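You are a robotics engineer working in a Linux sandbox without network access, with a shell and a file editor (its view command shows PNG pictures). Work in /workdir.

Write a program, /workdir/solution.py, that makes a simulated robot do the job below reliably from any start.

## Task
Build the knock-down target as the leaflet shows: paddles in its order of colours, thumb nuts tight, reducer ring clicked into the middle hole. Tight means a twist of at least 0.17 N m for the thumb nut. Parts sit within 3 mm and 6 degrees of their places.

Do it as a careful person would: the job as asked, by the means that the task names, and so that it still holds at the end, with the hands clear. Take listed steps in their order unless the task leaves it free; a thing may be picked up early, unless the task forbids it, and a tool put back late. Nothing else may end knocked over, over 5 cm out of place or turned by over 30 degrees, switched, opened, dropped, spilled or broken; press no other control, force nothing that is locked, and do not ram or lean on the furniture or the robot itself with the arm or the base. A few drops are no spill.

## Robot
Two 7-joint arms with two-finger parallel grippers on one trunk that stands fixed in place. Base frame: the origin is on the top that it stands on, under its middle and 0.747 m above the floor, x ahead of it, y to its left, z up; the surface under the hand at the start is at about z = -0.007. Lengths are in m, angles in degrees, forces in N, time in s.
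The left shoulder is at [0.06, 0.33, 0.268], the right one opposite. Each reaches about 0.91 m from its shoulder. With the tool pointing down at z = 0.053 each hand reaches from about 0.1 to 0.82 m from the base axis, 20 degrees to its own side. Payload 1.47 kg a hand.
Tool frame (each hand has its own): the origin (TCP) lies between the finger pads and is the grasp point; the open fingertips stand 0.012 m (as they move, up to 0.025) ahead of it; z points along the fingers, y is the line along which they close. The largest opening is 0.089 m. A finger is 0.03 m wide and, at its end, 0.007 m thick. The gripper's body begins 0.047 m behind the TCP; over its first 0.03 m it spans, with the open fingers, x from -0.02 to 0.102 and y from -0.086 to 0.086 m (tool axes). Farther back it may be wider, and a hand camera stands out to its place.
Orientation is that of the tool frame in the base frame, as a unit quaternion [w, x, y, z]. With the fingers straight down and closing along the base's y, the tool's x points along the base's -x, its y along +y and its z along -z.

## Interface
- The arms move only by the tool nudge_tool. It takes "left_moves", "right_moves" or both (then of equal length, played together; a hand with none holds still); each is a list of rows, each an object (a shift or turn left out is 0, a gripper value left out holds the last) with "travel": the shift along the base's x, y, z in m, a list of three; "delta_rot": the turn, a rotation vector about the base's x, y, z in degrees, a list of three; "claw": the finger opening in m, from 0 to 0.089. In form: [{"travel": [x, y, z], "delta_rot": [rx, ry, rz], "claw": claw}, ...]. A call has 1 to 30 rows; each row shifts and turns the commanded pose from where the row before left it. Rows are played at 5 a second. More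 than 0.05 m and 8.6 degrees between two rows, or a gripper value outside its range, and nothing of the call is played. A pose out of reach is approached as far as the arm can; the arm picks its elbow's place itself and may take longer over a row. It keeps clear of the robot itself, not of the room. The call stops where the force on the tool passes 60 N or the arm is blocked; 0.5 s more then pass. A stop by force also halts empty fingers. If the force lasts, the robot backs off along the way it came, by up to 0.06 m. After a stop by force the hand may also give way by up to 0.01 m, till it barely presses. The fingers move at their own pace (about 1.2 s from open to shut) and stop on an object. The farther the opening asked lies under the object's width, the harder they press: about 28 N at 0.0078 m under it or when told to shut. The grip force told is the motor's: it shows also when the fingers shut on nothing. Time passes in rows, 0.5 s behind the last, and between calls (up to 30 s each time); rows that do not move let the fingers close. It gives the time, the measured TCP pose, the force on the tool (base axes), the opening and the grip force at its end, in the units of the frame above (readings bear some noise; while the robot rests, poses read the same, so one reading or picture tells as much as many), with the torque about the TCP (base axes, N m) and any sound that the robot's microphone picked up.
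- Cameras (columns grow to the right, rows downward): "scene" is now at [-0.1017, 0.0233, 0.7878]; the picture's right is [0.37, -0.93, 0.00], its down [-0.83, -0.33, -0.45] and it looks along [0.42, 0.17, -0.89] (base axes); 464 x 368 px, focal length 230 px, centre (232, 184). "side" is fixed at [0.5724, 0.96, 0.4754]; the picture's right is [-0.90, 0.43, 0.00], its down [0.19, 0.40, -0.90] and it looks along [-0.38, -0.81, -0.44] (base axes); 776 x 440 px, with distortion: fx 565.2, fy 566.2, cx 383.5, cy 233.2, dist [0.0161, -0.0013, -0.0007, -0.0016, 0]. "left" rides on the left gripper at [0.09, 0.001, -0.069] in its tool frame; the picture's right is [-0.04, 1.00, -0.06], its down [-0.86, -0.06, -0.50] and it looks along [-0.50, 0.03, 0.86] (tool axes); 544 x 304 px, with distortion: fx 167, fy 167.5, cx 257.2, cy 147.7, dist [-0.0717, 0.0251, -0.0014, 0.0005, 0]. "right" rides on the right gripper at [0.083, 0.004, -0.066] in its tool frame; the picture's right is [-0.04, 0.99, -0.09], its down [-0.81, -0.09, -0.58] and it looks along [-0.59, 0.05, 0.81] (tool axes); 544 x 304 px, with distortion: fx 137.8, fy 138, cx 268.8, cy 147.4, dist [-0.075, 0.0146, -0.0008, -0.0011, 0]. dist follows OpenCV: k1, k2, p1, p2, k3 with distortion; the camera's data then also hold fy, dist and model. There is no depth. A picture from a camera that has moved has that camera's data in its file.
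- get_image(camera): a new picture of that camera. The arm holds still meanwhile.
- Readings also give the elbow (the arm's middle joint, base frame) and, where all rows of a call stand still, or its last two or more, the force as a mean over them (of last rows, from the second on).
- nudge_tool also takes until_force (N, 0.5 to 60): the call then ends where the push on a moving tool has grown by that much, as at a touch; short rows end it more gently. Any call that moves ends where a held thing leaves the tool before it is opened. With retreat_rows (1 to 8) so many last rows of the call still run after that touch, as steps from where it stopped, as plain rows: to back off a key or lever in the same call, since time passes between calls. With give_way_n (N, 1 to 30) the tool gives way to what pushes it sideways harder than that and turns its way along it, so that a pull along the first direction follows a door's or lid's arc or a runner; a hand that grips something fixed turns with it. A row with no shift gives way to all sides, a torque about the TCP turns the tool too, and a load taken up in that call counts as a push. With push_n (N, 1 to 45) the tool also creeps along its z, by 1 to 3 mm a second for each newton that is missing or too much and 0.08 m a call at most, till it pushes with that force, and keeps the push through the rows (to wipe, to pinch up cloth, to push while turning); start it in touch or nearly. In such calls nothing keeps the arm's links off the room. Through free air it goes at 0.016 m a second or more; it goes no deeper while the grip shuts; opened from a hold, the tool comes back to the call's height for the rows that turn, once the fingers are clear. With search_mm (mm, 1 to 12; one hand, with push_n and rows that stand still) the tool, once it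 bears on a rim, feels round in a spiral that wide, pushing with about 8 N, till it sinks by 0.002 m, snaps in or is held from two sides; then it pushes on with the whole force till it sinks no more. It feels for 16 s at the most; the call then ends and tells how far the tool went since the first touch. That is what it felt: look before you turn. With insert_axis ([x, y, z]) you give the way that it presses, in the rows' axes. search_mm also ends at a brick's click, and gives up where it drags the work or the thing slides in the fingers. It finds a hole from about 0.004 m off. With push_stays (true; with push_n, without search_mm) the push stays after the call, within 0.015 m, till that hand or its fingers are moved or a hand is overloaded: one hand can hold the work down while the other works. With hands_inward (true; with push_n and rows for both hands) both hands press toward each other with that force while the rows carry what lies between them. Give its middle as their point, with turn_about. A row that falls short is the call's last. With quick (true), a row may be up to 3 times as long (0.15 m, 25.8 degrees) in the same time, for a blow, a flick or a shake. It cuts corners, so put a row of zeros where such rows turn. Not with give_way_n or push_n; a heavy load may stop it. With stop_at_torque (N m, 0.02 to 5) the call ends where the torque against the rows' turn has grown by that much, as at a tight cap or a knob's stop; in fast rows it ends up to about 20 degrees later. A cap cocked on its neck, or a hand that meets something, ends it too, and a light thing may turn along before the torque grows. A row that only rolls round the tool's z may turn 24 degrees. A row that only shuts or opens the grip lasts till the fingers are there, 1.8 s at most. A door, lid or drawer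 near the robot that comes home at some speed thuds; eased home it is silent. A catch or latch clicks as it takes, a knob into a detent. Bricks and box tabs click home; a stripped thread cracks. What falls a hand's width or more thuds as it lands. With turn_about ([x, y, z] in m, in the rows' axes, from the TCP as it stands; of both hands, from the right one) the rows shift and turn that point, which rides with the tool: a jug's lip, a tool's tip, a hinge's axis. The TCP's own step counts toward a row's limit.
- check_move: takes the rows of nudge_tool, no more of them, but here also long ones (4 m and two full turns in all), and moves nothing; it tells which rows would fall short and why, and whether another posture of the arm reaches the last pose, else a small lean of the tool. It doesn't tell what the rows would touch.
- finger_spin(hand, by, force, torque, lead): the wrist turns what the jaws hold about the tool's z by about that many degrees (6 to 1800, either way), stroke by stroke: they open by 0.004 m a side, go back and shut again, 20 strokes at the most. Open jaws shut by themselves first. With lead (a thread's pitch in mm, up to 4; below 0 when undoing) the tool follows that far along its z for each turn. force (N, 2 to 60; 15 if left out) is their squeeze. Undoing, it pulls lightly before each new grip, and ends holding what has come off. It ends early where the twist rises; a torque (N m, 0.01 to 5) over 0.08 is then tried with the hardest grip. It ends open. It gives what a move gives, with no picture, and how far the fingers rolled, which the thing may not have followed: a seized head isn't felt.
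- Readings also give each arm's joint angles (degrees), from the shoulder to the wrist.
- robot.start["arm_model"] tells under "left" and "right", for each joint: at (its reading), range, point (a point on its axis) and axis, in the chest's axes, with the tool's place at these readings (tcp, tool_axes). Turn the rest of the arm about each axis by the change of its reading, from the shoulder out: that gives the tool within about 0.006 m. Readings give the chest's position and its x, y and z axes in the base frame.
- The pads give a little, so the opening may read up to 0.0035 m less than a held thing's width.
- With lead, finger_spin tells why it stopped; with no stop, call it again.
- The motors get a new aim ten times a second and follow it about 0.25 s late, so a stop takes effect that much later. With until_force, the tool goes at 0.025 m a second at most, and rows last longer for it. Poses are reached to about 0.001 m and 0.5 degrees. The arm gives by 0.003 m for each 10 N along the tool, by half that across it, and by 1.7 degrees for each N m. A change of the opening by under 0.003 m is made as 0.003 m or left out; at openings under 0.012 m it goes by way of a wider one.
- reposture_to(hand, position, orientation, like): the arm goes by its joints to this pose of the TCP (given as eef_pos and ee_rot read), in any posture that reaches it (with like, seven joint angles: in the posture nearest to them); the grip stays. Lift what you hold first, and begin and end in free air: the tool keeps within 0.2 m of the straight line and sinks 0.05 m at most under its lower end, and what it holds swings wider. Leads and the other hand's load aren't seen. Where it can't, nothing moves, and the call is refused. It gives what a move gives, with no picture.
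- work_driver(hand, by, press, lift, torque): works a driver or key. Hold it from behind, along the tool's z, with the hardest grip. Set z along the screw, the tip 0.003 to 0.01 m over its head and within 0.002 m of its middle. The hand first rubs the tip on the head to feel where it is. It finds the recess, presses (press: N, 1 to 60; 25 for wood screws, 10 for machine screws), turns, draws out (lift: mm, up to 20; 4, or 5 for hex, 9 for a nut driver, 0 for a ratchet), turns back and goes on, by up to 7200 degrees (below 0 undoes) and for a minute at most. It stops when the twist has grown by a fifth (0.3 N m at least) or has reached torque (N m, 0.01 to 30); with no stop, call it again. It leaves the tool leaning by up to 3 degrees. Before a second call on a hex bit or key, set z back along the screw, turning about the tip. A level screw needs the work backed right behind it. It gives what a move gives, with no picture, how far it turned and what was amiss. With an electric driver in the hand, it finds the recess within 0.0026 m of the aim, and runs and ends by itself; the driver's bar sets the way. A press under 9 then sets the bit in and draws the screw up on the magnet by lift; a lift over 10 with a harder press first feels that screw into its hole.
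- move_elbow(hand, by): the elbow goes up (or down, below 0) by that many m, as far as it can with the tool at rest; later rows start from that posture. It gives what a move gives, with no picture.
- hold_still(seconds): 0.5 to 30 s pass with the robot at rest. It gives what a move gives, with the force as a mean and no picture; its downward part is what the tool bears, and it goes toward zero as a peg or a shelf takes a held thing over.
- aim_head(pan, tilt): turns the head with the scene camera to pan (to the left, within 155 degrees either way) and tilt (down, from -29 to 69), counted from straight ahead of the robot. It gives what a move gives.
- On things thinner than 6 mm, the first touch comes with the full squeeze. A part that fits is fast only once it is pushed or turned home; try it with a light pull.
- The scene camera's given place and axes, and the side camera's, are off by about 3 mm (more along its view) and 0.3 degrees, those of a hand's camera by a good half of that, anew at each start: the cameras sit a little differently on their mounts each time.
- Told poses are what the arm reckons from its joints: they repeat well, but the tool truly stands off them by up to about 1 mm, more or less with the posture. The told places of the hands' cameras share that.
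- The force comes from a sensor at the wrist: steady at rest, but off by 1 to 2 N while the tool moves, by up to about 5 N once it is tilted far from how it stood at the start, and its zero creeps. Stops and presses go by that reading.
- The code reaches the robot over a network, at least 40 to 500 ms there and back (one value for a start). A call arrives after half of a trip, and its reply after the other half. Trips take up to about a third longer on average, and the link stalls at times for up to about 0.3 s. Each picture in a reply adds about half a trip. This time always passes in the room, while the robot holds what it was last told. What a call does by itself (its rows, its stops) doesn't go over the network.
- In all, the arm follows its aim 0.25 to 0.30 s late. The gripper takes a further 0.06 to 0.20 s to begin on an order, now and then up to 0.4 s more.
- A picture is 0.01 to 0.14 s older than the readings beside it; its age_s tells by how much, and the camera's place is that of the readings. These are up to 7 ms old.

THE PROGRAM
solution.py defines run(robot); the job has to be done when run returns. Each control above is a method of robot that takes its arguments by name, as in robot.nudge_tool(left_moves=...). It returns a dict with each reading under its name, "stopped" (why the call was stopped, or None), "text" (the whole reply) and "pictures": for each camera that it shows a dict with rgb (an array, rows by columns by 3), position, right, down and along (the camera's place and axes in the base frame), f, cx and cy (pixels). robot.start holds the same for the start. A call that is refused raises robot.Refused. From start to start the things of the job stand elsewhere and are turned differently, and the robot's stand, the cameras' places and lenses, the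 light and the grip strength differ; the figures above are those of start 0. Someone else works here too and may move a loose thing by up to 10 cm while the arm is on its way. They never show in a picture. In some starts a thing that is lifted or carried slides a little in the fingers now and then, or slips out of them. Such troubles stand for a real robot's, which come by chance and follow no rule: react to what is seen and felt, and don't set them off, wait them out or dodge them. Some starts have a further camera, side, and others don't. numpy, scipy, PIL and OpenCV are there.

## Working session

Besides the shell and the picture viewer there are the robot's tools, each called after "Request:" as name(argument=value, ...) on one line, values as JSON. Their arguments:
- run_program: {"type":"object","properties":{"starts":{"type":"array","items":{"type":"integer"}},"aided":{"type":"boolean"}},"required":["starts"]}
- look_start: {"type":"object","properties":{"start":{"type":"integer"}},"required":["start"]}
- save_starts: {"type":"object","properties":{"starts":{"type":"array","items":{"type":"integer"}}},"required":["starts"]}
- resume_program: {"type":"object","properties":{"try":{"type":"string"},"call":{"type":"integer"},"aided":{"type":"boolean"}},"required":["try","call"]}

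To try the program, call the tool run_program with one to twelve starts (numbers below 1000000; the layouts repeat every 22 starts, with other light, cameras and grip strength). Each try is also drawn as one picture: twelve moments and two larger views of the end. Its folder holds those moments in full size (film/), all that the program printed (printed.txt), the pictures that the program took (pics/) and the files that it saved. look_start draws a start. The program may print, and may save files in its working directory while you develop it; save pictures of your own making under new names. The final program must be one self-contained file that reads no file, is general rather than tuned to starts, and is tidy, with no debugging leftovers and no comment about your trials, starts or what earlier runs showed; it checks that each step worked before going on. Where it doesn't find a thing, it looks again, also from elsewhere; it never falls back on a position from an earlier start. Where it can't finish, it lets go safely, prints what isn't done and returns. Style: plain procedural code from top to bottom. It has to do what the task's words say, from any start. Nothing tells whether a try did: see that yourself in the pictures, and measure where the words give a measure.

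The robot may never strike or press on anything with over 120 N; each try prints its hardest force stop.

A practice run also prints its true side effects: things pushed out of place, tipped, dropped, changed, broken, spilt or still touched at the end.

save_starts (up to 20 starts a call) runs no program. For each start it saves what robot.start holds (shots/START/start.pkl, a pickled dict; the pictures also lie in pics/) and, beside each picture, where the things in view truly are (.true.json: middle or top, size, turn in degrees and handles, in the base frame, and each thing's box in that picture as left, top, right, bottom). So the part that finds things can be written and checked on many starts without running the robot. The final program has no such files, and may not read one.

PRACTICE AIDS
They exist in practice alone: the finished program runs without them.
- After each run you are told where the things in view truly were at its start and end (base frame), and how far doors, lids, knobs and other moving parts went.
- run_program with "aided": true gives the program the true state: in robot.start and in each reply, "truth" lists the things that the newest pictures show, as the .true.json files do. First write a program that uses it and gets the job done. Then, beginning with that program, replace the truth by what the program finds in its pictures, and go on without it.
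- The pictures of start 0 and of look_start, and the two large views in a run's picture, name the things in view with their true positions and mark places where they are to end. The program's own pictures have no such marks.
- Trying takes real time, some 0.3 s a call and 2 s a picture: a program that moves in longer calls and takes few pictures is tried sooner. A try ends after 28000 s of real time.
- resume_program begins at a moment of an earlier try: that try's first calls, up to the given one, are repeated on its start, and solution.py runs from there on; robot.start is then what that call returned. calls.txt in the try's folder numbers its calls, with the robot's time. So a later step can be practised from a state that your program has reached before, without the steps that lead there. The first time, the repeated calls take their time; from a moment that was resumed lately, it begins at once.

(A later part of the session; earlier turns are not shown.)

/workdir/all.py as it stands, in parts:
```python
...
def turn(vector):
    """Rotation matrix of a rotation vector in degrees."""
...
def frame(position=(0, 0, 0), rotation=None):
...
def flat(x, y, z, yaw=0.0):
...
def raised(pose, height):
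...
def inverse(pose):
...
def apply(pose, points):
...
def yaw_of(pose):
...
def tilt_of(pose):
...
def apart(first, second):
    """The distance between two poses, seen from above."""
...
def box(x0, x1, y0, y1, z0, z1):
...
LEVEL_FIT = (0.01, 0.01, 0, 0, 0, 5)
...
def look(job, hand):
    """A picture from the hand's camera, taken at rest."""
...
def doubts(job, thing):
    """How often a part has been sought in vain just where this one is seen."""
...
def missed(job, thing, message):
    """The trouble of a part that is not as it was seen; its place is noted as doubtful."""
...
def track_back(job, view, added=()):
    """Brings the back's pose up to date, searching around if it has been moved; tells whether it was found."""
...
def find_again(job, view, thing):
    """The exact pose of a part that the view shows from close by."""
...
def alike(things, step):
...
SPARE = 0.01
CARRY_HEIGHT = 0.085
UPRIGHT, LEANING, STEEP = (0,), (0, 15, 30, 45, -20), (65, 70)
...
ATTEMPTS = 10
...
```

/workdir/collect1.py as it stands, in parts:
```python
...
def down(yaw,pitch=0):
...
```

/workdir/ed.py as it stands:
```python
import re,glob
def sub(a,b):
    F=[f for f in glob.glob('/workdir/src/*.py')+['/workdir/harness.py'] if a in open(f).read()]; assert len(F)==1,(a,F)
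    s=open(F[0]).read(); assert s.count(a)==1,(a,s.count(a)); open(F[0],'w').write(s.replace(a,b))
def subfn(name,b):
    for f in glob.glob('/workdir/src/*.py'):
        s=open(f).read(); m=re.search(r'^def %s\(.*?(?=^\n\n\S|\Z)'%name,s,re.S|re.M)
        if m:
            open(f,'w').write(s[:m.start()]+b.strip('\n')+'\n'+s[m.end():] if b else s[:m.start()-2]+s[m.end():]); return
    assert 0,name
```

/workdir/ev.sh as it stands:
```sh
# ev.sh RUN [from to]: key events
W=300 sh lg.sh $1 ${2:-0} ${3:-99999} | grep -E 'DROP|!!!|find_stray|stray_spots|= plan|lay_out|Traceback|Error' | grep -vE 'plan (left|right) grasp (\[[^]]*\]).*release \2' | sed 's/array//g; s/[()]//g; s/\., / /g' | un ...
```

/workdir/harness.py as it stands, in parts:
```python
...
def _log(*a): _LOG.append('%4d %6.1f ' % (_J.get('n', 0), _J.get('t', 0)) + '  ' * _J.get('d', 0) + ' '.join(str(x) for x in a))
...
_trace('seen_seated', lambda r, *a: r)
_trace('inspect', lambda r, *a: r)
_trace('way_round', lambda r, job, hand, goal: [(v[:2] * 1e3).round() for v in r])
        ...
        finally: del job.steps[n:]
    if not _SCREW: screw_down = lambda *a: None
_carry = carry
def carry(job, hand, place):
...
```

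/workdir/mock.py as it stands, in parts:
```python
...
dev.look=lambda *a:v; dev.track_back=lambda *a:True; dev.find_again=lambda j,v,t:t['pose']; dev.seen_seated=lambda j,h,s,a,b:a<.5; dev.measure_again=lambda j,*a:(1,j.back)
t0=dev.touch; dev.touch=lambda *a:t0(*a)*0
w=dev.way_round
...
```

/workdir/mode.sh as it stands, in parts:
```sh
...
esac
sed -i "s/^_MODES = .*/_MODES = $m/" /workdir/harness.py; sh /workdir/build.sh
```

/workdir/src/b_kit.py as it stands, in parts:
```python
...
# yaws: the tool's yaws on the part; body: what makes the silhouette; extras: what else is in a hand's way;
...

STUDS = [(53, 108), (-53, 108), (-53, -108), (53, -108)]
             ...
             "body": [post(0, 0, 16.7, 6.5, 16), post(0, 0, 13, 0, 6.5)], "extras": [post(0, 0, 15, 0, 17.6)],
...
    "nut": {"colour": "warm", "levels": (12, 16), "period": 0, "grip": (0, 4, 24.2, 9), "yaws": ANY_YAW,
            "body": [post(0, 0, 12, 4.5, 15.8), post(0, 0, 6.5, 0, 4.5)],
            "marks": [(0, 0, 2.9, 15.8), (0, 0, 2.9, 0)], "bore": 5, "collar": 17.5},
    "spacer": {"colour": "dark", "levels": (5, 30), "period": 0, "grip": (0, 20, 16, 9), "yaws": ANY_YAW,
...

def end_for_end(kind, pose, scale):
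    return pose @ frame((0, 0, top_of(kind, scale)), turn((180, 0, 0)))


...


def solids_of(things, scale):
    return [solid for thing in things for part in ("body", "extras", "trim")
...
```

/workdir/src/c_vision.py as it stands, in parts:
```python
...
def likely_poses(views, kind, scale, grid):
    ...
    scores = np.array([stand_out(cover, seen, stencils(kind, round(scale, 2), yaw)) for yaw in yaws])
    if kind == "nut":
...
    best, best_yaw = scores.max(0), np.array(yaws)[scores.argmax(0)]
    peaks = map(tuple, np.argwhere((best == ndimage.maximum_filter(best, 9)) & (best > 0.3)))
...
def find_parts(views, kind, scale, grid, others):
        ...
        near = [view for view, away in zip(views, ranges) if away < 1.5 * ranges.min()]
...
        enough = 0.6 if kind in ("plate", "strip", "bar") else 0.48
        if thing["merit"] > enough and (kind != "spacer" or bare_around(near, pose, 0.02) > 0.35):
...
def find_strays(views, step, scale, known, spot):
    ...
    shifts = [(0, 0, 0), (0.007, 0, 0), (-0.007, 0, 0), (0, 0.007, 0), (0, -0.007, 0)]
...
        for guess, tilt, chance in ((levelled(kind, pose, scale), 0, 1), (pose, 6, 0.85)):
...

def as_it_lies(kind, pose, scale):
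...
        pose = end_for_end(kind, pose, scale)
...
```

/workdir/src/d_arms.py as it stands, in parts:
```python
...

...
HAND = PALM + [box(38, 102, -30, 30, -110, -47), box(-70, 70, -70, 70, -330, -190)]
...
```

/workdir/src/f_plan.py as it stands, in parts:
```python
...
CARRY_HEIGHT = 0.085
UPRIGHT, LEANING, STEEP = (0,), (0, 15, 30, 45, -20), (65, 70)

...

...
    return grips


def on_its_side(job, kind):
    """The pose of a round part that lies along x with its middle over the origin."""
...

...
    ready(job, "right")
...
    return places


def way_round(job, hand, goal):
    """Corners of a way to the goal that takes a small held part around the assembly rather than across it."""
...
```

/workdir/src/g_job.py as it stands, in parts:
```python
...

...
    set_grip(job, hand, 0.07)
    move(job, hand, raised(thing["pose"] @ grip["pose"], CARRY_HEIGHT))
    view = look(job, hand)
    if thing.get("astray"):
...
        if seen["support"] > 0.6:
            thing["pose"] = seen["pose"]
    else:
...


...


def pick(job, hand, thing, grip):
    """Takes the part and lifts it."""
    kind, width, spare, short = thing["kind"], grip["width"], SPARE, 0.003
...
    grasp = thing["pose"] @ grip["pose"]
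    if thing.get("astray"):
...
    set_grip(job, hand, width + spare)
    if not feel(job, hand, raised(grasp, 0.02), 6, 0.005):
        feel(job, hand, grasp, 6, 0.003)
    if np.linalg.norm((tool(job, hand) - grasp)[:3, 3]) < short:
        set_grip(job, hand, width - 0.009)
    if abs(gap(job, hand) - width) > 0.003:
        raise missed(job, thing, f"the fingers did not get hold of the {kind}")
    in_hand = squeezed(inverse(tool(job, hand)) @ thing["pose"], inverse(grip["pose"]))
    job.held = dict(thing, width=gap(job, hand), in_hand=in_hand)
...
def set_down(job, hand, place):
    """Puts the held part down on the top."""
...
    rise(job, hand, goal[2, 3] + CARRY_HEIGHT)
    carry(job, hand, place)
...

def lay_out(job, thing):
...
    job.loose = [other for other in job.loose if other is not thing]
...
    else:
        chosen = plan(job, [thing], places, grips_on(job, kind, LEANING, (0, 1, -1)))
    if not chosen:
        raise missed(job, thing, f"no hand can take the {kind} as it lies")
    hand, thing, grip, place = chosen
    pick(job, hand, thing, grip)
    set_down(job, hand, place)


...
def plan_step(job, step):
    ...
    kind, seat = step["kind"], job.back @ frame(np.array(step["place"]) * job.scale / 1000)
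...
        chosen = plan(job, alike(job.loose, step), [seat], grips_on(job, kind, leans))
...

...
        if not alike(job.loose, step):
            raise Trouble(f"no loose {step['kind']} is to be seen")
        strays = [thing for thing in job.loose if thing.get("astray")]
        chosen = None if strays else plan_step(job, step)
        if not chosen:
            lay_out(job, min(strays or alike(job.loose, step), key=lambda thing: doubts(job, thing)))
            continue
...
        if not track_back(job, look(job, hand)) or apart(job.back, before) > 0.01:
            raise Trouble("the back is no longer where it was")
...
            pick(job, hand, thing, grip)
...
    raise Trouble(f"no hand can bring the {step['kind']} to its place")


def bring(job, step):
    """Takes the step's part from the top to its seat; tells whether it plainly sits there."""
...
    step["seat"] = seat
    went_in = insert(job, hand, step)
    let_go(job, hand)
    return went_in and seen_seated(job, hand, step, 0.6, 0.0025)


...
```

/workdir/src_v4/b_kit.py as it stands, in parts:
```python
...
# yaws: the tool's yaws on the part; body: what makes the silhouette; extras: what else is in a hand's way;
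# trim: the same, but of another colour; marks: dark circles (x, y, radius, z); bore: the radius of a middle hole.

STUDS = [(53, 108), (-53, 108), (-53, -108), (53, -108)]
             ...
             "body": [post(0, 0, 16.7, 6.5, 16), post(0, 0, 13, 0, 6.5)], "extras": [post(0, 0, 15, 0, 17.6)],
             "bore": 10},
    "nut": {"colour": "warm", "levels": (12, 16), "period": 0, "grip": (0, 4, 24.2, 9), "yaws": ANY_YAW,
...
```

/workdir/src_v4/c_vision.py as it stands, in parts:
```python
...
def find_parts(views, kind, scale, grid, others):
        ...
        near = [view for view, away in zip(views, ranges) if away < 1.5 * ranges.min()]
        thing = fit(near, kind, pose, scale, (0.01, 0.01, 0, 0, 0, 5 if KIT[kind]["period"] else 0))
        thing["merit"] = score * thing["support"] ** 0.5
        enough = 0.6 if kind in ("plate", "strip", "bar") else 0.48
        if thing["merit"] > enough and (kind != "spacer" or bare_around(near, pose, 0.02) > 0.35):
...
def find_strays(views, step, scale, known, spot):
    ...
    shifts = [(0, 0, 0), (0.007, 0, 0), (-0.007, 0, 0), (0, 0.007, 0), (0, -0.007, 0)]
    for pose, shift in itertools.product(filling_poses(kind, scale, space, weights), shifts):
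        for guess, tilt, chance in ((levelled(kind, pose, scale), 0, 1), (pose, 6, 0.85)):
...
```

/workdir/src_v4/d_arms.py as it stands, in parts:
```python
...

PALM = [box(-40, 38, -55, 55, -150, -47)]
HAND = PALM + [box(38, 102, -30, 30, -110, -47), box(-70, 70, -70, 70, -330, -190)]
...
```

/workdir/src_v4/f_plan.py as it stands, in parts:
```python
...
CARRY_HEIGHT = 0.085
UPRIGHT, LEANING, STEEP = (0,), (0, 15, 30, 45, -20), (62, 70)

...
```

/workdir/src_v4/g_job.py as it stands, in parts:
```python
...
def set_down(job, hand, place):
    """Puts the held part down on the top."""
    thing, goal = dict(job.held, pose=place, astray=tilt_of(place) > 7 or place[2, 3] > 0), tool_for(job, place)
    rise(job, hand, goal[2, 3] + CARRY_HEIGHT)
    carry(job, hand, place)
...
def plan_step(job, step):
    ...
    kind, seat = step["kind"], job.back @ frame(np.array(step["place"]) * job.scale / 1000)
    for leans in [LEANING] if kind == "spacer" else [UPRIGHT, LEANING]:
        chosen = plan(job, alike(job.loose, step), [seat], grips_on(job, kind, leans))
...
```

```bash
cd /workdir && cat > e1.py <<'E'
from ed import *
sub('''# trim: the same, but of another colour; marks: dark circles (x, y, radius, z); bore: the radius of a middle hole.
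''','''# trim: the same, but of another colour; marks: dark circles (x, y, radius, z); bore: the radius of a middle hole;
# collar: a finger opening that passes the collar under the part but not its head.
''')
sub('''             "bore": 10},''','''             "bore": 10, "collar": 29.7},''')
sub('''(0, 0, 2.9, 0)], "bore": 5},''','''(0, 0, 2.9, 0)], "bore": 5, "collar": 17.5},''')
sub('''def solids_of(things, scale):''','''def end_for_end(kind, pose, scale):
    return pose @ frame((0, 0, top_of(kind, scale)), turn((180, 0, 0)))


def ways_up(kind, pose, scale):
    """The pose, and for a part whose ends differ also the pose with its ends swapped."""
    return [pose, end_for_end(kind, pose, scale)] if "collar" in KIT[kind] else [pose]


def solids_of(things, scale):''')
sub('''def end_for_end(kind, pose, scale):
    return pose @ frame((0, 0, top_of(kind, scale)), turn((180, 0, 0)))


def as_it_lies(kind, pose, scale):
    """The part, with its z upward and, if it is round, its y level; astray unless it stands flat on the top."""
    if pose[2, 2] < 0:''','''def as_it_lies(kind, pose, scale):
    """The part, taken as right way up and, if it is round, with its y level; astray unless it stands on the top."""
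    if tilt_of(pose) > (130 if "collar" in KIT[kind] else 90):''')
sub('''    best, best_yaw = scores.max(0)''','''    if kind == "nut":
        # On wood of nearly the nut's colour its dark bore tells more than its rim.
        face = stencils(kind, round(scale, 2), 0)[0]
        scores = np.maximum(scores, (scores + stand_out(cover, seen, [face, np.pad([[1.0]], len(face) // 2)])) / 2)
    best, best_yaw = scores.max(0)''')
sub('''        thing = fit(near, kind, pose, scale, (0.01, 0.01, 0, 0, 0, 5 if KIT[kind]["period"] else 0))
        thing["merit"] = score * thing["support"] ** 0.5
''','''        seen = max((fit(near, kind, way, scale, (0.01, 0.01, 0, 0, 0, 5 if KIT[kind]["period"] else 0))
                    for way in ways_up(kind, pose, scale)), key=lambda seen: seen["support"])
        thing = dict(as_it_lies(kind, seen["pose"], scale), merit=score * seen["support"] ** 0.5)
''')
sub('''    for pose, shift in itertools.product(filling_poses(kind, scale, space, weights), shifts):''','''    poses = [way for pose in filling_poses(kind, scale, space, weights) for way in ways_up(kind, pose, scale)]
    for pose, shift in itertools.product(poses, shifts):''')
sub('''PALM = [box(-40, 38, -55, 55, -150, -47)]''','''PALM = [box(-22, 38, -55, 55, -77, -47), box(-40, 38, -55, 55, -150, -77)]''')
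sub('''(0, 15, 30, 45, -20), (62, 70)''','''(0, 15, 30, 45, -20), (65, 70)''')
sub('''def on_its_side(job, kind):''','''def steep_grips(job, kind, upside_down=False):
    """Grips so nearly level that they hold a round part both standing and lying, with the fingers just off the top."""
    width, tips = width_of(job, kind), KIT[kind]["grip"][1] * job.scale / 1000
    grips = [grip_at((0, 0, max(tips + 0.005, 0.0018 + 0.015 * np.sin(np.radians(lean)))), width, yaw, lean,
                     width / 2 - 0.0015 - 0.015 * np.cos(np.radians(lean)))
             for yaw, lean in itertools.product(ANY_YAW, STEEP)]
    if upside_down:
        return [dict(grip, pose=end_for_end(kind, frame(), job.scale) @ grip["pose"], yaw=-grip["yaw"])
                for grip in grips]
    return grips


def on_its_side(job, kind):''')
sub('''def way_round(job, hand, goal):''','''def side_places(job, thing):
    """A few free poses for a round part on its side, from which the right hand can stand it up."""
    ready(job, "right")
    kind, places = thing["kind"], []
    for spot, yaw in itertools.product(free_places(job, thing, (0,), 0.14), range(0, 360, 45)):
        place = flat(*spot[:3, 3], yaw) @ on_its_side(job, kind)
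        if len(places) < 5 and best_grip(job, "right", dict(thing, pose=place), spot, steep_grips(job, kind)):
            places.append(place)
    return places


def way_round(job, hand, goal):''')
sub('''def pick(job, hand, thing, grip):
    """Takes the part and lifts it."""
    kind, width, spare, short = thing["kind"], grip["width"], SPARE, 0.003
    set_grip(job, hand, 0.07)
    move(job, hand, raised(thing["pose"] @ grip["pose"], CARRY_HEIGHT))
    if thing.get("astray"):
        others, short = others_than(job, thing), 0.006
        seen = fit([behind(look(job, hand), others, job.scale)], kind, thing["pose"], job.scale, LEVEL_FIT)
        if seen["support"] > 0.6:
            thing["pose"] = seen["pose"]
        spare = min((SPARE, 0.02, 0.03), key=lambda spare: awkwardness(
            job, hand, thing["pose"] @ grip["pose"], width + spare, others) - 30 * spare)
    else:
        thing["pose"] = find_again(job, look(job, hand), thing)
    grasp = thing["pose"] @ grip["pose"]
''','''def approach(job, hand, thing, grip):
    """Brings the open hand above the part, and measures the part's pose from there."""
    set_grip(job, hand, 0.07)
    move(job, hand, raised(thing["pose"] @ grip["pose"], CARRY_HEIGHT))
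    view = look(job, hand)
    if thing.get("astray"):
        seen = fit([behind(view, others_than(job, thing), job.scale)], thing["kind"], thing["pose"], job.scale, LEVEL_FIT)
        if seen["support"] > 0.6:
            thing["pose"] = seen["pose"]
    else:
        thing["pose"] = find_again(job, view, thing)


def right_way_up(job, hand, thing, grip):
    """Feels whether a standing part has its head on top; if not, notes that it is upside down."""
    kind = thing["kind"]
    approach(job, hand, thing, grip)
    higher = touch(job, hand, apply(thing["pose"], (0, 0, top_of(kind, job.scale))),
                   yaw_of(thing["pose"] @ grip["pose"]), KIT[kind]["collar"] * job.scale / 1000)
    move(job, hand, raised(job.aim[hand], 0.03), 0.01)
    if not -0.009 < higher < 0.003:
        raise missed(job, thing, f"the {kind} is not felt where it is seen")
    if higher < -0.0033:
        thing.update(pose=end_for_end(kind, thing["pose"], job.scale), astray=True)
    return not thing.get("astray")


def pick(job, hand, thing, grip):
    """Takes the part and lifts it."""
    kind, width, spare, short = thing["kind"], grip["width"], SPARE, 0.003
    approach(job, hand, thing, grip)
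    grasp = thing["pose"] @ grip["pose"]
    if thing.get("astray"):
        short, spare = 0.006, min((SPARE, 0.02, 0.03), key=lambda spare: awkwardness(
            job, hand, grasp, width + spare, others_than(job, thing)) - 30 * spare)
''')
sub('''    thing, goal = dict(job.held, pose=place, astray=tilt_of(place) > 7 or place[2, 3] > 0), tool_for(job, place)
''','''    thing, goal = dict(as_it_lies(job.held["kind"], place, job.scale), hue=job.held.get("hue")), tool_for(job, place)
''')
subfn('lay_out','''def lay_out(job, thing):
    """Brings a part that lies badly to a free place; a round one may have to be laid on its side to be stood up."""
    kind, tilt, is_round = thing["kind"], tilt_of(thing["pose"]), not KIT[thing["kind"]]["period"]
    job.loose = [other for other in job.loose if other is not thing]
    places = free_places(job, thing, (0,) if is_round else (0, 90, -90), 0.14 if tilt > 130 else 0.06)
    swapped = dict(thing, pose=end_for_end(kind, thing["pose"], job.scale))
    if tilt > 130:
        chosen = (plan(job, [thing], side_places(job, thing), steep_grips(job, kind, upside_down=True))
                  or plan(job, [swapped], places, grips_on(job, kind, LEANING)))
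    elif tilt > 50 and is_round:
        chosen = plan(job, [thing] if "collar" in KIT[kind] else [thing, swapped], places, steep_grips(job, kind))
        if not chosen or doubts(job, thing) % 2:
            chosen = plan(job, [thing], side_places(job, thing), side_grips(job, kind))
    else:
        chosen = plan(job, [thing], places, grips_on(job, kind, LEANING, (0, 1, -1)))
    if not chosen:
        raise missed(job, thing, f"no hand can take the {kind} as it lies")
    hand, thing, grip, place = chosen
    pick(job, hand, thing, grip)
    set_down(job, hand, place)
''')
sub('''    for leans in [LEANING] if kind == "spacer" else [UPRIGHT, LEANING]:''','''    for leans in [LEANING] if kind == "spacer" else [UPRIGHT] if "collar" in KIT[kind] else [UPRIGHT, LEANING]:''')
subfn('bring','''def take_part(job, step):
    """Picks up the step's part, after laying out what lies badly; gives the hand and the part's seat on the back."""
    for _ in range(10):
        if not alike(job.loose, step):
            raise Trouble(f"no loose {step['kind']} is to be seen")
        strays = [thing for thing in job.loose if thing.get("astray")]
        chosen = None if strays else plan_step(job, step)
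        if not chosen:
            lay_out(job, min(strays or alike(job.loose, step), key=lambda thing: doubts(job, thing)))
            continue
        (hand, thing, grip, place), before = chosen, job.back
        if not track_back(job, look(job, hand)) or apart(job.back, before) > 0.01:
            raise Trouble("the back is no longer where it was")
        if "collar" not in KIT[step["kind"]] or right_way_up(job, hand, thing, grip):
            pick(job, hand, thing, grip)
            return hand, inverse(before) @ place
    raise Trouble(f"no hand can bring the {step['kind']} to its place")


def bring(job, step):
    """Takes the step's part from the top to its seat; tells whether it plainly sits there."""
    hand, seat = take_part(job, step)
    carry(job, hand, job.back @ seat)
    step["seat"] = seat
    went_in = insert(job, hand, step)
    let_go(job, hand)
    return went_in and seen_seated(job, hand, step, 0.6, 0.0025)
''')
E
python3 e1.py; python3 lint.py; for s in 62 63 64 65 67 68 71 74 76 78 83; do grep -h '= plan' runs/026_start$s/log.txt | grep -E 'w(2[3-7]|3.) ' | grep -v 't0.0 w'; done | cut -c1-200; python3 bench2.py nut ring | tr '\n' ';'
```

```text
unused set()
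long [417, 627, 986, 1089, 1355] 1719
1015 1658.5     = plan right grasp [373.4  95.7  76.8] y72.9 t31.5 release [321.7 -32.9  32.2] y35.1 t62.0 w25 checks 8
1128 1813.8     = plan right grasp [378.2  91.1  77.5] y58.3 t31.5 release [321.7 -33.   32.2] y35.4 t62.0 w25 checks 8
1210 1920.9     = plan right grasp [379.2  86.4  77.1] y47.7 t31.5 release [319.7 -29.4  32.2] y24.9 t62.0 w25 checks 8
1283 2017.5     = plan right grasp [363.5  62.2  75.4] y112.1 t15.0 release [334.3 -33.5  30.6] y67.1 t15.0 w25 checks 8
1361 2122.3     = plan right grasp [377.4  82.9  77. ] y42.1 t31.5 release [318.8 -27.4  32.2] y19.3 t62.0 w25 checks 8
1439 2225.4     = plan right grasp [365.9  52.2  78.2] y-64.2 t28.0 release [319.8 -29.8  32.2] y25.8 t62.0 w25 checks 8
1511 2323.2     = plan right grasp [365.8  52.1  76.8] y-85.3 t31.5 release [318.1 -24.9  32.2] y12.6 t62.0 w25 checks 8
1120 1572.2     = plan right grasp [341.4 131.3  71.9] y54.2 t31.5 release [304.5   3.7  32.2] y46.4 t62.0 w23 checks 8
1197 1664.6     = plan right grasp [342.1 133.4  69.3] y75.4 t40.1 release [336.    4.3  32.2] y135.5 t62.0 w23 checks 8
1280 1764.0     = plan right grasp [336.9 131.4  69.3] y80.1 t40.1 release [337.3   5.6  32.2] y140.2 t62.0 w23 checks 8
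1357 1859.5     = plan right grasp [339.2 126.9  71.8] y49.6 t31.5 release [299.9   9.9  32.2] y26.7 t62.0 w23 checks 8
1441 1961.0     = plan right grasp [336.1 126.9  69.6] y75.6 t40.1 release [284.3   3.9  32.2] y45.7 t62.0 w23 checks 8
1518 2052.1     = plan right grasp [331.  127.4  71.4] y66.3 t31.5 release [288.3   0.8  32.2] y58.5 t62.0 w23 checks 8
1600 2148.0     = plan right grasp [337.5  89.9  61. ] y23.4 t63.8 release [283.7   4.5  32.2] y43.6 t62.0 w23 checks 8
 0 76/78  0/ 0 | 85/95  0/ 0; 1 91/70  0/ 0 | 93/97  0/ 0; 2 88/85  0/ 0 | 93/95  0/ 0; 3 86/76  0/ 0 | 84/82 46/38; 4 83/80  0/ 0 | 88/99  0/ 0; 5 84/77  0/ 0 | 86/91  0/ 0; 6 86/77  0/ 0 | 94/93  0/ 0; 7 87/72  0/ 0 | 90/89  0/ 0; 8 88/66 75/26 | 91/91  0/ 0; 9 88/78  0/ 0 | 95/76  0/ 0;10 84/79 66/24 | 89/96  0/ 0;11 82/77 63/36 | 94/90  0/ 0;23 90/72  0/ 0 | 94/95  0/ 0;27 86/82  0/ 0 | 88/80  0/ 0;28 84/83  0/ 0 | 93/92  0/ 0;30 89/77  0/ 0 | 94/80  0/ 0;32 85/77  0/ 0 | 92/92  0/ 0;35 83/78  0/ 0 | 92/79  0/ 0;44 82/70  0/ 0 | 85/99  0/ 0;49 89/80  0/ 0 | 92/79  0/ 0;56 86/77  0/ 0 | 92/96  0/ 0;57 86/78  0/ 0 | 95/76  0/ 0;58 85/88  0/ 0 | 86/71  0/ 0;59 89/78  0/ 0 | 93/92  0/ 0;60 88/73  0/ 0 | 91/87  0/ 0;61 88/83 63/43 | 93/96  0/ 0;62 85/72  0/ 0 | 92/91  0/ 0;63 87/81  0/ 0 | 95/90  0/ 0;64 93/65  0/ 0 | 95/85  0/ 0;65 87/82  0/ 0 | 94/94  0/ 0;67 87/76  0/ 0 | 91/99  0/ 0;68 90/84  0/ 0 | 93/84  0/ 0;71 80/78  0/ 0 | 90/81  0/ 0;72 74/69  0/ 0 | 83/97  0/ 0;74 88/77  0/ 0 | 90/90  0/ 0;76 89/78  0/ 0 | 93/86  0/ 0;78 85/81  0/ 0 | 92/92  0/ 0;83 86/86  0/ 0 | 90/87  0/ 0;
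```

```bash
cd /workdir && python3 - <<'E'
s=open('harness.py').read()
s=s.replace("""    if not _SCREW: screw_down = lambda *a: None
""","""    if _SCREW < 1: screw_down = lambda *a: None
    if _SCREW < 0:
        _rwu = right_way_up
        def right_way_up(job, hand, thing, grip):
            r = _rwu(job, hand, thing, grip)
            if r and thing['kind'] not in _J:
                _J[thing['kind']] = 1; _log('FAKE FLIP'); thing.update(pose=end_for_end(thing['kind'], thing['pose'], job.scale), astray=True); return False
            return r
    if 'plate' not in _ONLY:
        _insert = insert
        def insert(job, hand, step):
            if step['kind'] == 'ring': job.attempt = ATTEMPTS - 1; raise Trouble('END OF TEST')
            return _insert(job, hand, step)
""")
s=s.replace("_trace('inspect',","_trace('right_way_up', lambda r, job, hand, thing, grip: '%s %s' % (r, _truth(thing['kind'], thing['pose'])))\n_trace('side_places', lambda r, *a: len(r))\n_trace('inspect',")
open('harness.py','w').write(s)
s=open('mode.sh').read()
s=s.replace("N) m=","F) m=\"[({'nut':.7,'ring':1}, {'nut','ring'}, -1)]\";;\nN) m=")
open('mode.sh','w').write(s)
s=open('ev.sh').read().replace("'DROP|","'DROP|FAKE|right_way|side_pl|"); open('ev.sh','w').write(s)
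s=open('mock.py').read()
s=s.replace("t0=dev.touch; dev.touch=lambda *a:t0(*a)*0","t0=dev.touch; dev.touch=lambda *a:t0(*a)*0-.005*(a[2][2]<.03 and np.random.rand()<.4)\nl0=dev.lay_out; dev.lay_out=lambda j,t:(print('lay',t['kind'],tilt_of(t['pose']),t['pose'][:3,3]*1e3),l0(j,t))")
open('mock.py','w').write(s)
E
sh mode.sh F; python3 mock.py | grep -v way | tail -22
```

```text
[0.31 0.23]
strip 0.1
paddle 0.1
paddle 0.1
Trying again: the paddle does not sit in its place.Traceback (most recent call last):
  File "/workdir/mock.py", line 37, in <module>
    t=time.time(); persist(job,do_step,job.steps[0]); job.done.append(job.steps.pop(0)); print(job.done[-1]['kind'],'%.1f'%(time.time()-t))
                   ~~~~~~~^^^^^^^^^^^^^^^^^^^^^^^^^^
  File "all.py", line 1689, in persist
    return action(job, *arguments)
  File "all.py", line 1665, in do_step
    look_again(job, step)
    ~~~~~~~~~~^^^^^^^^^^^
  File "all.py", line 1141, in look_again
    spots = stray_spots(views, step, job.scale, assembly(job) + sure, TOP)[:6]
            ~~~~~~~~~~~^^^^^^^^^^^^^^^^^^^^^^^^^^^^^^^^^^^^^^^^^^^^^^^^^^^
  File "all.py", line 618, in stray_spots
    patches = np.maximum(evidence(views, step, scale, known, grid + (0, 0, 0.008)), 0)
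                         ~~~~~~~~^^^^^^^^^^^^^^^^^^^^^^^^^^^^^^^^^^^^^^^^^^^^^^^^^
  File "all.py", line 591, in evidence
    odds = np.log(step["colours"] / (histogram(views, [1] * len(views)) + 0.002 * step["colours"]))
                  ~~~~^^^^^^^^^^^
KeyError: 'colours'
```

```bash
cd /workdir && sed -i 's/a\[2\]\[2\]<.03/a[2][2]<.02/' mock.py && python3 mock.py | grep -v way | tail -22
```

```text
strip 0.1
paddle 0.1
paddle 0.1
paddle 0.1
paddle 0.1
paddle 0.1
bar 0.0
spacer 0.9
spacer 0.9
lay spacer 90.0 [200. -50.   8.]
spacer 1.7
spacer 0.8
plate 0.0
nut 0.4
lay nut 180.0 [435.15 189.49  14.64]
lay nut 90.0 [232.68 -40.    11.21]
nut 4.1
lay nut 180.0 [240.   -40.    14.64]
lay nut 90.0 [232.68 -40.    11.21]
nut 4.1
nut 0.5
ring 0.4
```

Request:
run_program(starts=[64,72,78,84,85,86], aided=true)

```text
start 64: the program ran to its end; ended at 1233 s after 814 calls; force stops 0; side effects: none; picture: runs/027_start64/film.png
truly, at the start (base frame, m): target back middle [0.309, 0.192, 0.024], turned -93.0 degrees; buffer strip middle [0.465, 0.173, 0.0], turned -90.0 degrees; yellow paddle middle [0.339, -0.104, -0.001], turned -109.0 degrees; orange paddle middle [0.181, -0.009, -0.001], turned 81.0 degrees; red paddle middle [0.232, -0.078, -0.001], turned 67.0 degrees; orange paddle middle [0.121, -0.12, -0.001], turned 61.0 degrees; yellow paddle middle [0.375, 0.007, -0.001], turned 98.0 degrees; keeper bar middle [0.462, -0.096, 0.0], turned -96.0 degrees; spacer middle [0.118, 0.191, 0.013], turned -158.0 degrees; spacer middle [0.145, 0.235, 0.013], turned 170.0 degrees; spacer middle [0.205, 0.212, 0.013], turned 163.0 degrees; spacer middle [0.189, 0.142, 0.013], turned 171.0 degrees; face plate middle [0.292, 0.45, 0.006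], turned 0.0 degrees; thumb nut middle [0.423, 0.324, 0.002], turned 169.0 degrees; thumb nut middle [0.415, 0.221, 0.002], turned 174.0 degrees; thumb nut middle [0.42, 0.151, 0.002], turned -173.0 degrees
truly, at the end (base frame, m): target back middle [0.309, 0.192, 0.024], turned -92.0 degrees; buffer strip middle [0.465, 0.173, 0.0], turned -90.0 degrees; yellow paddle middle [0.339, -0.104, -0.001], turned -109.0 degrees; orange paddle middle [0.181, -0.009, -0.001], turned 81.0 degrees; red paddle middle [0.232, -0.078, -0.001], turned 67.0 degrees; orange paddle middle [0.121, -0.12, -0.001], turned 61.0 degrees; yellow paddle middle [0.404, 0.021, -0.001], turned 86.0 degrees; keeper bar middle [0.462, -0.096, 0.0], turned -96.0 degrees; spacer middle [0.118, 0.191, 0.013], turned -158.0 degrees; spacer middle [0.145, 0.235, 0.013], turned 170.0 degrees; spacer middle [0.205, 0.212, 0.013], turned 163.0 degrees; spacer middle [0.189, 0.142, 0.013], turned 171.0 degrees; face plate middle [0.292, 0.45, 0.006], turned 0.0 degrees; thumb nut middle [0.369, 0.303, 0.056], turned 20.0 degrees; thumb nut middle [0.248, 0.081, 0.056], turned -40.0 degrees; thumb nut middle [0.258, 0.307, 0.056], turned -115.0 degrees
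Trying again: the nut slipped out of the fingers.
Trying again: the nut slipped out of the fingers.
Trying again: the nut slipped out of the fingers.
Trying again: the nut slipped out of the fingers.
Trying again: the ring slipped out of the fingers.
Giving up: END OF TEST. Not done: ring.
/workdir/runs/027_start64 {'nut': 0.7, 'ring': 1} calls 814 clock 1232.5 real 878 cpu 131

start 72: the program ran to its end; ended at 5740 s after 5684 calls; force stops 0; side effects: none; picture: runs/027_start72/film.png
truly, at the start (base frame, m): target back middle [0.329, 0.189, 0.024], turned -92.0 degrees; buffer strip middle [0.485, 0.144, 0.003], turned -97.0 degrees; yellow paddle middle [0.207, -0.106, 0.002], turned 90.0 degrees; orange paddle middle [0.348, 0.03, 0.002], turned -110.0 degrees; red paddle middle [0.145, 0.003, 0.002], turned 95.0 degrees; orange paddle middle [0.35, -0.078, 0.002], turned -83.0 degrees; yellow paddle middle [0.289, -0.029, 0.002], turned -66.0 degrees; keeper bar middle [0.45, -0.136, 0.003], turned -109.0 degrees; spacer middle [0.206, 0.339, 0.014], turned 174.0 degrees; spacer middle [0.179, 0.222, 0.014], turned 157.0 degrees; spacer middle [0.154, 0.189, 0.014], turned -165.0 degrees; spacer middle [0.226, 0.101, 0.014], turned 174.0 degrees; face plate middle [0.35, 0.434, 0.008], turned -5.0 degrees; thumb nut middle [0.443, 0.263, 0.005], turned 166.0 degrees; thumb nut middle [0.418, 0.218, 0.005], turned 144.0 degrees; thumb nut middle [0.429, 0.126, 0.005], turned 160.0 degrees
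truly, at the end (base frame, m): target back middle [0.329, 0.189, 0.024], turned -92.0 degrees; buffer strip middle [0.485, 0.144, 0.003], turned -97.0 degrees; yellow paddle middle [0.207, -0.106, 0.002], turned 90.0 degrees; orange paddle middle [0.348, 0.03, 0.002], turned -110.0 degrees; red paddle middle [0.143, -0.001, 0.002], turned 90.0 degrees; orange paddle middle [0.353, -0.078, 0.002], turned -83.0 degrees; yellow paddle middle [0.289, -0.029, 0.002], turned -66.0 degrees; keeper bar middle [0.45, -0.136, 0.003], turned -109.0 degrees; spacer middle [0.206, 0.339, 0.014], turned 174.0 degrees; spacer middle [0.179, 0.222, 0.014], turned 157.0 degrees; spacer middle [0.154, 0.189, 0.014], turned -165.0 degrees; spacer middle [0.226, 0.101, 0.014], turned 175.0 degrees; face plate middle [0.35, 0.434, 0.008], turned -5.0 degrees; thumb nut middle [0.277, 0.091, 0.053], turned 35.0 degrees; thumb nut middle [0.381, 0.287, 0.053], turned -113.0 degrees; thumb nut middle [0.283, 0.291, 0.053], turned 174.0 degrees
Trying again: the nut slipped out of the fingers.
Trying again: the fingers did not get hold of the nut.
Trying again: no hand can take the nut as it lies.
Trying again: no hand can take the nut as it lies.
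Trying again: the fingers did not get hold of the nut.
Trying again: the fingers did not get hold of the nut.
Trying again: the fingers did not get hold of the nut.
Trying again: the fingers did not get hold of the nut.
Trying again: no hand can take the nut as it lies.
Trying again: the nut slipped out of the fingers.
Trying again: the nut slipped out of the fingers.
Trying again: the ring slipped out of the fingers.
Giving up: END OF TEST. Not done: ring.
/workdir/runs/027_start72 {'nut': 0.7, 'ring': 1} calls 5684 clock 5740.2 real 5162 cpu 1117

start 78: the program ran to its end; ended at 1028 s after 706 calls; force stops 0; side effects: none; picture: runs/027_start78/film.png
truly, at the start (base frame, m): target back middle [0.274, 0.224, 0.019], turned -88.0 degrees; buffer strip middle [0.458, 0.222, -0.003], turned -89.0 degrees; yellow paddle middle [0.146, 0.048, -0.004], turned -68.0 degrees; orange paddle middle [0.37, 0.045, -0.004], turned -80.0 degrees; red paddle middle [0.342, -0.027, -0.004], turned -111.0 degrees; orange paddle middle [0.231, -0.022, -0.004], turned -67.0 degrees; yellow paddle middle [0.177, -0.133, -0.004], turned -78.0 degrees; keeper bar middle [0.46, -0.049, -0.004], turned -99.0 degrees; spacer middle [0.173, 0.298, 0.008], turned -154.0 degrees; spacer middle [0.17, 0.243, 0.008], turned -178.0 degrees; spacer middle [0.151, 0.141, 0.008], turned 154.0 degrees; spacer middle [0.089, 0.137, 0.008], turned -146.0 degrees; face plate middle [0.322, 0.471, 0.002], turned 6.0 degrees; thumb nut middle [0.377, 0.31, -0.001], turned -139.0 degrees; thumb nut middle [0.371, 0.232, -0.001], turned -123.0 degrees; thumb nut middle [0.391, 0.154, -0.001], turned -179.0 degrees
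truly, at the end (base frame, m): target back middle [0.276, 0.225, 0.019], turned -89.0 degrees; buffer strip middle [0.458, 0.222, -0.003], turned -89.0 degrees; yellow paddle middle [0.146, 0.048, -0.004], turned -68.0 degrees; orange paddle middle [0.37, 0.045, -0.004], turned -80.0 degrees; red paddle middle [0.342, -0.027, -0.004], turned -111.0 degrees; orange paddle middle [0.231, -0.022, -0.004], turned -67.0 degrees; yellow paddle middle [0.177, -0.133, -0.004], turned -78.0 degrees; keeper bar middle [0.46, -0.049, -0.004], turned -99.0 degrees; spacer middle [0.173, 0.298, 0.008], turned -154.0 degrees; spacer middle [0.17, 0.243, 0.008], turned -178.0 degrees; spacer middle [0.151, 0.141, 0.008], turned 154.0 degrees; spacer middle [0.089, 0.137, 0.008], turned -146.0 degrees; face plate middle [0.322, 0.471, 0.002], turned 6.0 degrees; thumb nut middle [0.227, 0.325, 0.05], turned -137.0 degrees; thumb nut middle [0.324, 0.329, 0.047], turned -121.0 degrees; thumb nut middle [0.329, 0.124, 0.047], turned 151.0 degrees
Trying again: the nut slipped out of the fingers.
Trying again: the nut slipped out of the fingers.
Trying again: the nut slipped out of the fingers.
Trying again: the nut slipped out of the fingers.
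Trying again: the ring slipped out of the fingers.
Giving up: END OF TEST. Not done: ring.
/workdir/runs/027_start78 {'nut': 0.7, 'ring': 1} calls 706 clock 1028.3 real 740 cpu 115

start 84: the program ran to its end; ended at 2262 s after 1814 calls; force stops 0; side effects: none; picture: runs/027_start84/film.png
truly, at the start (base frame, m): target back middle [0.331, 0.211, 0.02], turned -94.0 degrees; buffer strip middle [0.481, 0.212, -0.002], turned -94.0 degrees; yellow paddle middle [0.149, 0.001, -0.003], turned -73.0 degrees; orange paddle middle [0.215, -0.104, -0.003], turned -113.0 degrees; red paddle middle [0.387, 0.041, -0.003], turned -86.0 degrees; orange paddle middle [0.321, -0.088, -0.003], turned -95.0 degrees; yellow paddle middle [0.267, -0.014, -0.003], turned -78.0 degrees; keeper bar middle [0.467, -0.056, -0.002], turned -87.0 degrees; spacer middle [0.17, 0.291, 0.009], turned 146.0 degrees; spacer middle [0.227, 0.299, 0.009], turned 177.0 degrees; spacer middle [0.225, 0.258, 0.009], turned 161.0 degrees; spacer middle [0.211, 0.206, 0.009], turned 134.0 degrees; face plate middle [0.291, 0.422, 0.003], turned 19.0 degrees; thumb nut middle [0.432, 0.293, 0.0], turned 166.0 degrees; thumb nut middle [0.435, 0.194, 0.0], turned -174.0 degrees; thumb nut middle [0.428, 0.127, 0.0], turned -173.0 degrees
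truly, at the end (base frame, m): target back middle [0.331, 0.21, 0.02], turned -94.0 degrees; buffer strip middle [0.481, 0.212, -0.002], turned -94.0 degrees; yellow paddle middle [0.149, 0.001, -0.003], turned -73.0 degrees; orange paddle middle [0.215, -0.104, -0.003], turned -113.0 degrees; red paddle middle [0.387, 0.041, -0.003], turned -86.0 degrees; orange paddle middle [0.321, -0.088, -0.003], turned -95.0 degrees; yellow paddle middle [0.267, -0.014, -0.003], turned -78.0 degrees; keeper bar middle [0.467, -0.056, -0.002], turned -87.0 degrees; spacer middle [0.17, 0.291, 0.009], turned 146.0 degrees; spacer middle [0.227, 0.299, 0.009], turned 177.0 degrees; spacer middle [0.225, 0.258, 0.009], turned 161.0 degrees; spacer middle [0.211, 0.206, 0.009], turned 134.0 degrees; face plate middle [0.291, 0.422, 0.003], turned 19.0 degrees; thumb nut middle [0.273, 0.111, 0.049], turned 2.0 degrees; thumb nut middle [0.389, 0.31, 0.049], turned -162.0 degrees; thumb nut middle [0.288, 0.318, 0.049], turned 153.0 degrees
Trying again: the nut is not felt where it is seen.
Trying again: the nut slipped out of the fingers.
Trying again: the nut slipped out of the fingers.
Trying again: the nut is not felt where it is seen.
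Trying again: the nut slipped out of the fingers.
Trying again: the fingers did not get hold of the nut.
Trying again: no hand can take the nut as it lies.
Trying again: the ring slipped out of the fingers.
Trying again: the ring is no longer where it was seen.
Trying again: no hand can bring the ring to its place.
Giving up: END OF TEST. Not done: ring.
/workdir/runs/027_start84 {'nut': 0.7, 'ring': 1} calls 1814 clock 2261.9 real 1614 cpu 292

start 85: the program ran to its end; ended at 1883 s after 1181 calls; force stops 0; side effects: none; picture: runs/027_start85/film.png
truly, at the start (base frame, m): target back middle [0.326, 0.166, 0.026], turned -85.0 degrees; buffer strip middle [0.48, 0.226, 0.003], turned -91.0 degrees; yellow paddle middle [0.138, 0.047, 0.002], turned 146.0 degrees; orange paddle middle [0.18, -0.153, 0.002], turned -83.0 degrees; red paddle middle [0.25, -0.04, 0.002], turned -106.0 degrees; orange paddle middle [0.357, -0.059, 0.002], turned 92.0 degrees; yellow paddle middle [0.355, 0.008, 0.002], turned -83.0 degrees; keeper bar middle [0.452, -0.045, 0.003], turned -84.0 degrees; spacer middle [0.173, 0.189, 0.015], turned 132.0 degrees; spacer middle [0.186, 0.218, 0.015], turned 178.0 degrees; spacer middle [0.221, 0.112, 0.015], turned 167.0 degrees; spacer middle [0.228, 0.028, 0.015], turned 137.0 degrees; face plate middle [0.383, 0.443, 0.008], turned -10.0 degrees; thumb nut middle [0.433, 0.259, 0.005], turned 164.0 degrees; thumb nut middle [0.423, 0.186, 0.005], turned -178.0 degrees; thumb nut middle [0.425, 0.126, 0.005], turned -178.0 degrees
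truly, at the end (base frame, m): target back middle [0.326, 0.166, 0.026], turned -86.0 degrees; buffer strip middle [0.48, 0.226, 0.003], turned -91.0 degrees; yellow paddle middle [0.138, 0.047, 0.002], turned 146.0 degrees; orange paddle middle [0.18, -0.153, 0.002], turned -83.0 degrees; red paddle middle [0.25, -0.039, 0.002], turned -107.0 degrees; orange paddle middle [0.357, -0.059, 0.002], turned 92.0 degrees; yellow paddle middle [0.355, 0.008, 0.002], turned -83.0 degrees; keeper bar middle [0.452, -0.045, 0.003], turned -84.0 degrees; spacer middle [0.173, 0.189, 0.015], turned 132.0 degrees; spacer middle [0.186, 0.218, 0.015], turned 178.0 degrees; spacer middle [0.221, 0.112, 0.015], turned 167.0 degrees; spacer middle [0.228, 0.028, 0.015], turned 137.0 degrees; face plate middle [0.383, 0.443, 0.008], turned -10.0 degrees; thumb nut middle [0.281, 0.054, 0.057], turned -19.0 degrees; thumb nut middle [0.37, 0.278, 0.057], turned -174.0 degrees; thumb nut middle [0.265, 0.27, 0.057], turned 143.0 degrees
Trying again: the nut slipped out of the fingers.
Trying again: the nut slipped out of the fingers.
Trying again: the nut is no longer where it was seen.
Trying again: the fingers did not get hold of the nut.
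Trying again: the ring slipped out of the fingers.
Giving up: END OF TEST. Not done: ring.
/workdir/runs/027_start85 {'nut': 0.7, 'ring': 1} calls 1181 clock 1882.5 real 1319 cpu 248

start 86: the program ran to its end; ended at 1524 s after 989 calls; force stops 0; side effects: none; picture: runs/027_start86/film.png
truly, at the start (base frame, m): target back middle [0.309, 0.192, 0.024], turned -93.0 degrees; buffer strip middle [0.465, 0.173, 0.0], turned -90.0 degrees; yellow paddle middle [0.339, -0.104, -0.001], turned -109.0 degrees; orange paddle middle [0.181, -0.009, -0.001], turned 81.0 degrees; red paddle middle [0.232, -0.078, -0.001], turned 67.0 degrees; orange paddle middle [0.121, -0.119, -0.001], turned 61.0 degrees; yellow paddle middle [0.375, 0.007, -0.001], turned 98.0 degrees; keeper bar middle [0.462, -0.096, 0.0], turned -96.0 degrees; spacer middle [0.118, 0.191, 0.013], turned -158.0 degrees; spacer middle [0.145, 0.235, 0.013], turned 170.0 degrees; spacer middle [0.205, 0.212, 0.013], turned 163.0 degrees; spacer middle [0.188, 0.142, 0.013], turned 171.0 degrees; face plate middle [0.292, 0.45, 0.006], turned 0.0 degrees; thumb nut middle [0.422, 0.324, 0.002], turned 169.0 degrees; thumb nut middle [0.415, 0.222, 0.002], turned 174.0 degrees; thumb nut middle [0.42, 0.151, 0.002], turned -173.0 degrees
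truly, at the end (base frame, m): target back middle [0.309, 0.192, 0.024], turned -93.0 degrees; buffer strip middle [0.465, 0.173, 0.0], turned -90.0 degrees; yellow paddle middle [0.339, -0.104, -0.001], turned -109.0 degrees; orange paddle middle [0.181, -0.009, -0.001], turned 81.0 degrees; red paddle middle [0.232, -0.078, -0.001], turned 67.0 degrees; orange paddle middle [0.121, -0.119, -0.001], turned 61.0 degrees; yellow paddle middle [0.375, 0.007, -0.001], turned 98.0 degrees; keeper bar middle [0.462, -0.096, 0.0], turned -96.0 degrees; spacer middle [0.118, 0.191, 0.013], turned -158.0 degrees; spacer middle [0.145, 0.235, 0.013], turned 170.0 degrees; spacer middle [0.205, 0.212, 0.013], turned 163.0 degrees; spacer middle [0.188, 0.142, 0.013], turned 171.0 degrees; face plate middle [0.292, 0.45, 0.006], turned 0.0 degrees; thumb nut middle [0.259, 0.308, 0.056], turned 124.0 degrees; thumb nut middle [0.37, 0.302, 0.056], turned 171.0 degrees; thumb nut middle [0.359, 0.076, 0.056], turned -10.0 degrees
Trying again: the nut slipped out of the fingers.
Trying again: the nut slipped out of the fingers.
Trying again: the fingers did not get hold of the nut.
Trying again: the fingers did not get hold of the ring.
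Trying again: the ring slipped out of the fingers.
Giving up: END OF TEST. Not done: ring.
/workdir/runs/027_start86 {'nut': 0.7, 'ring': 1} calls 989 clock 1524.0 real 1069 cpu 190
```

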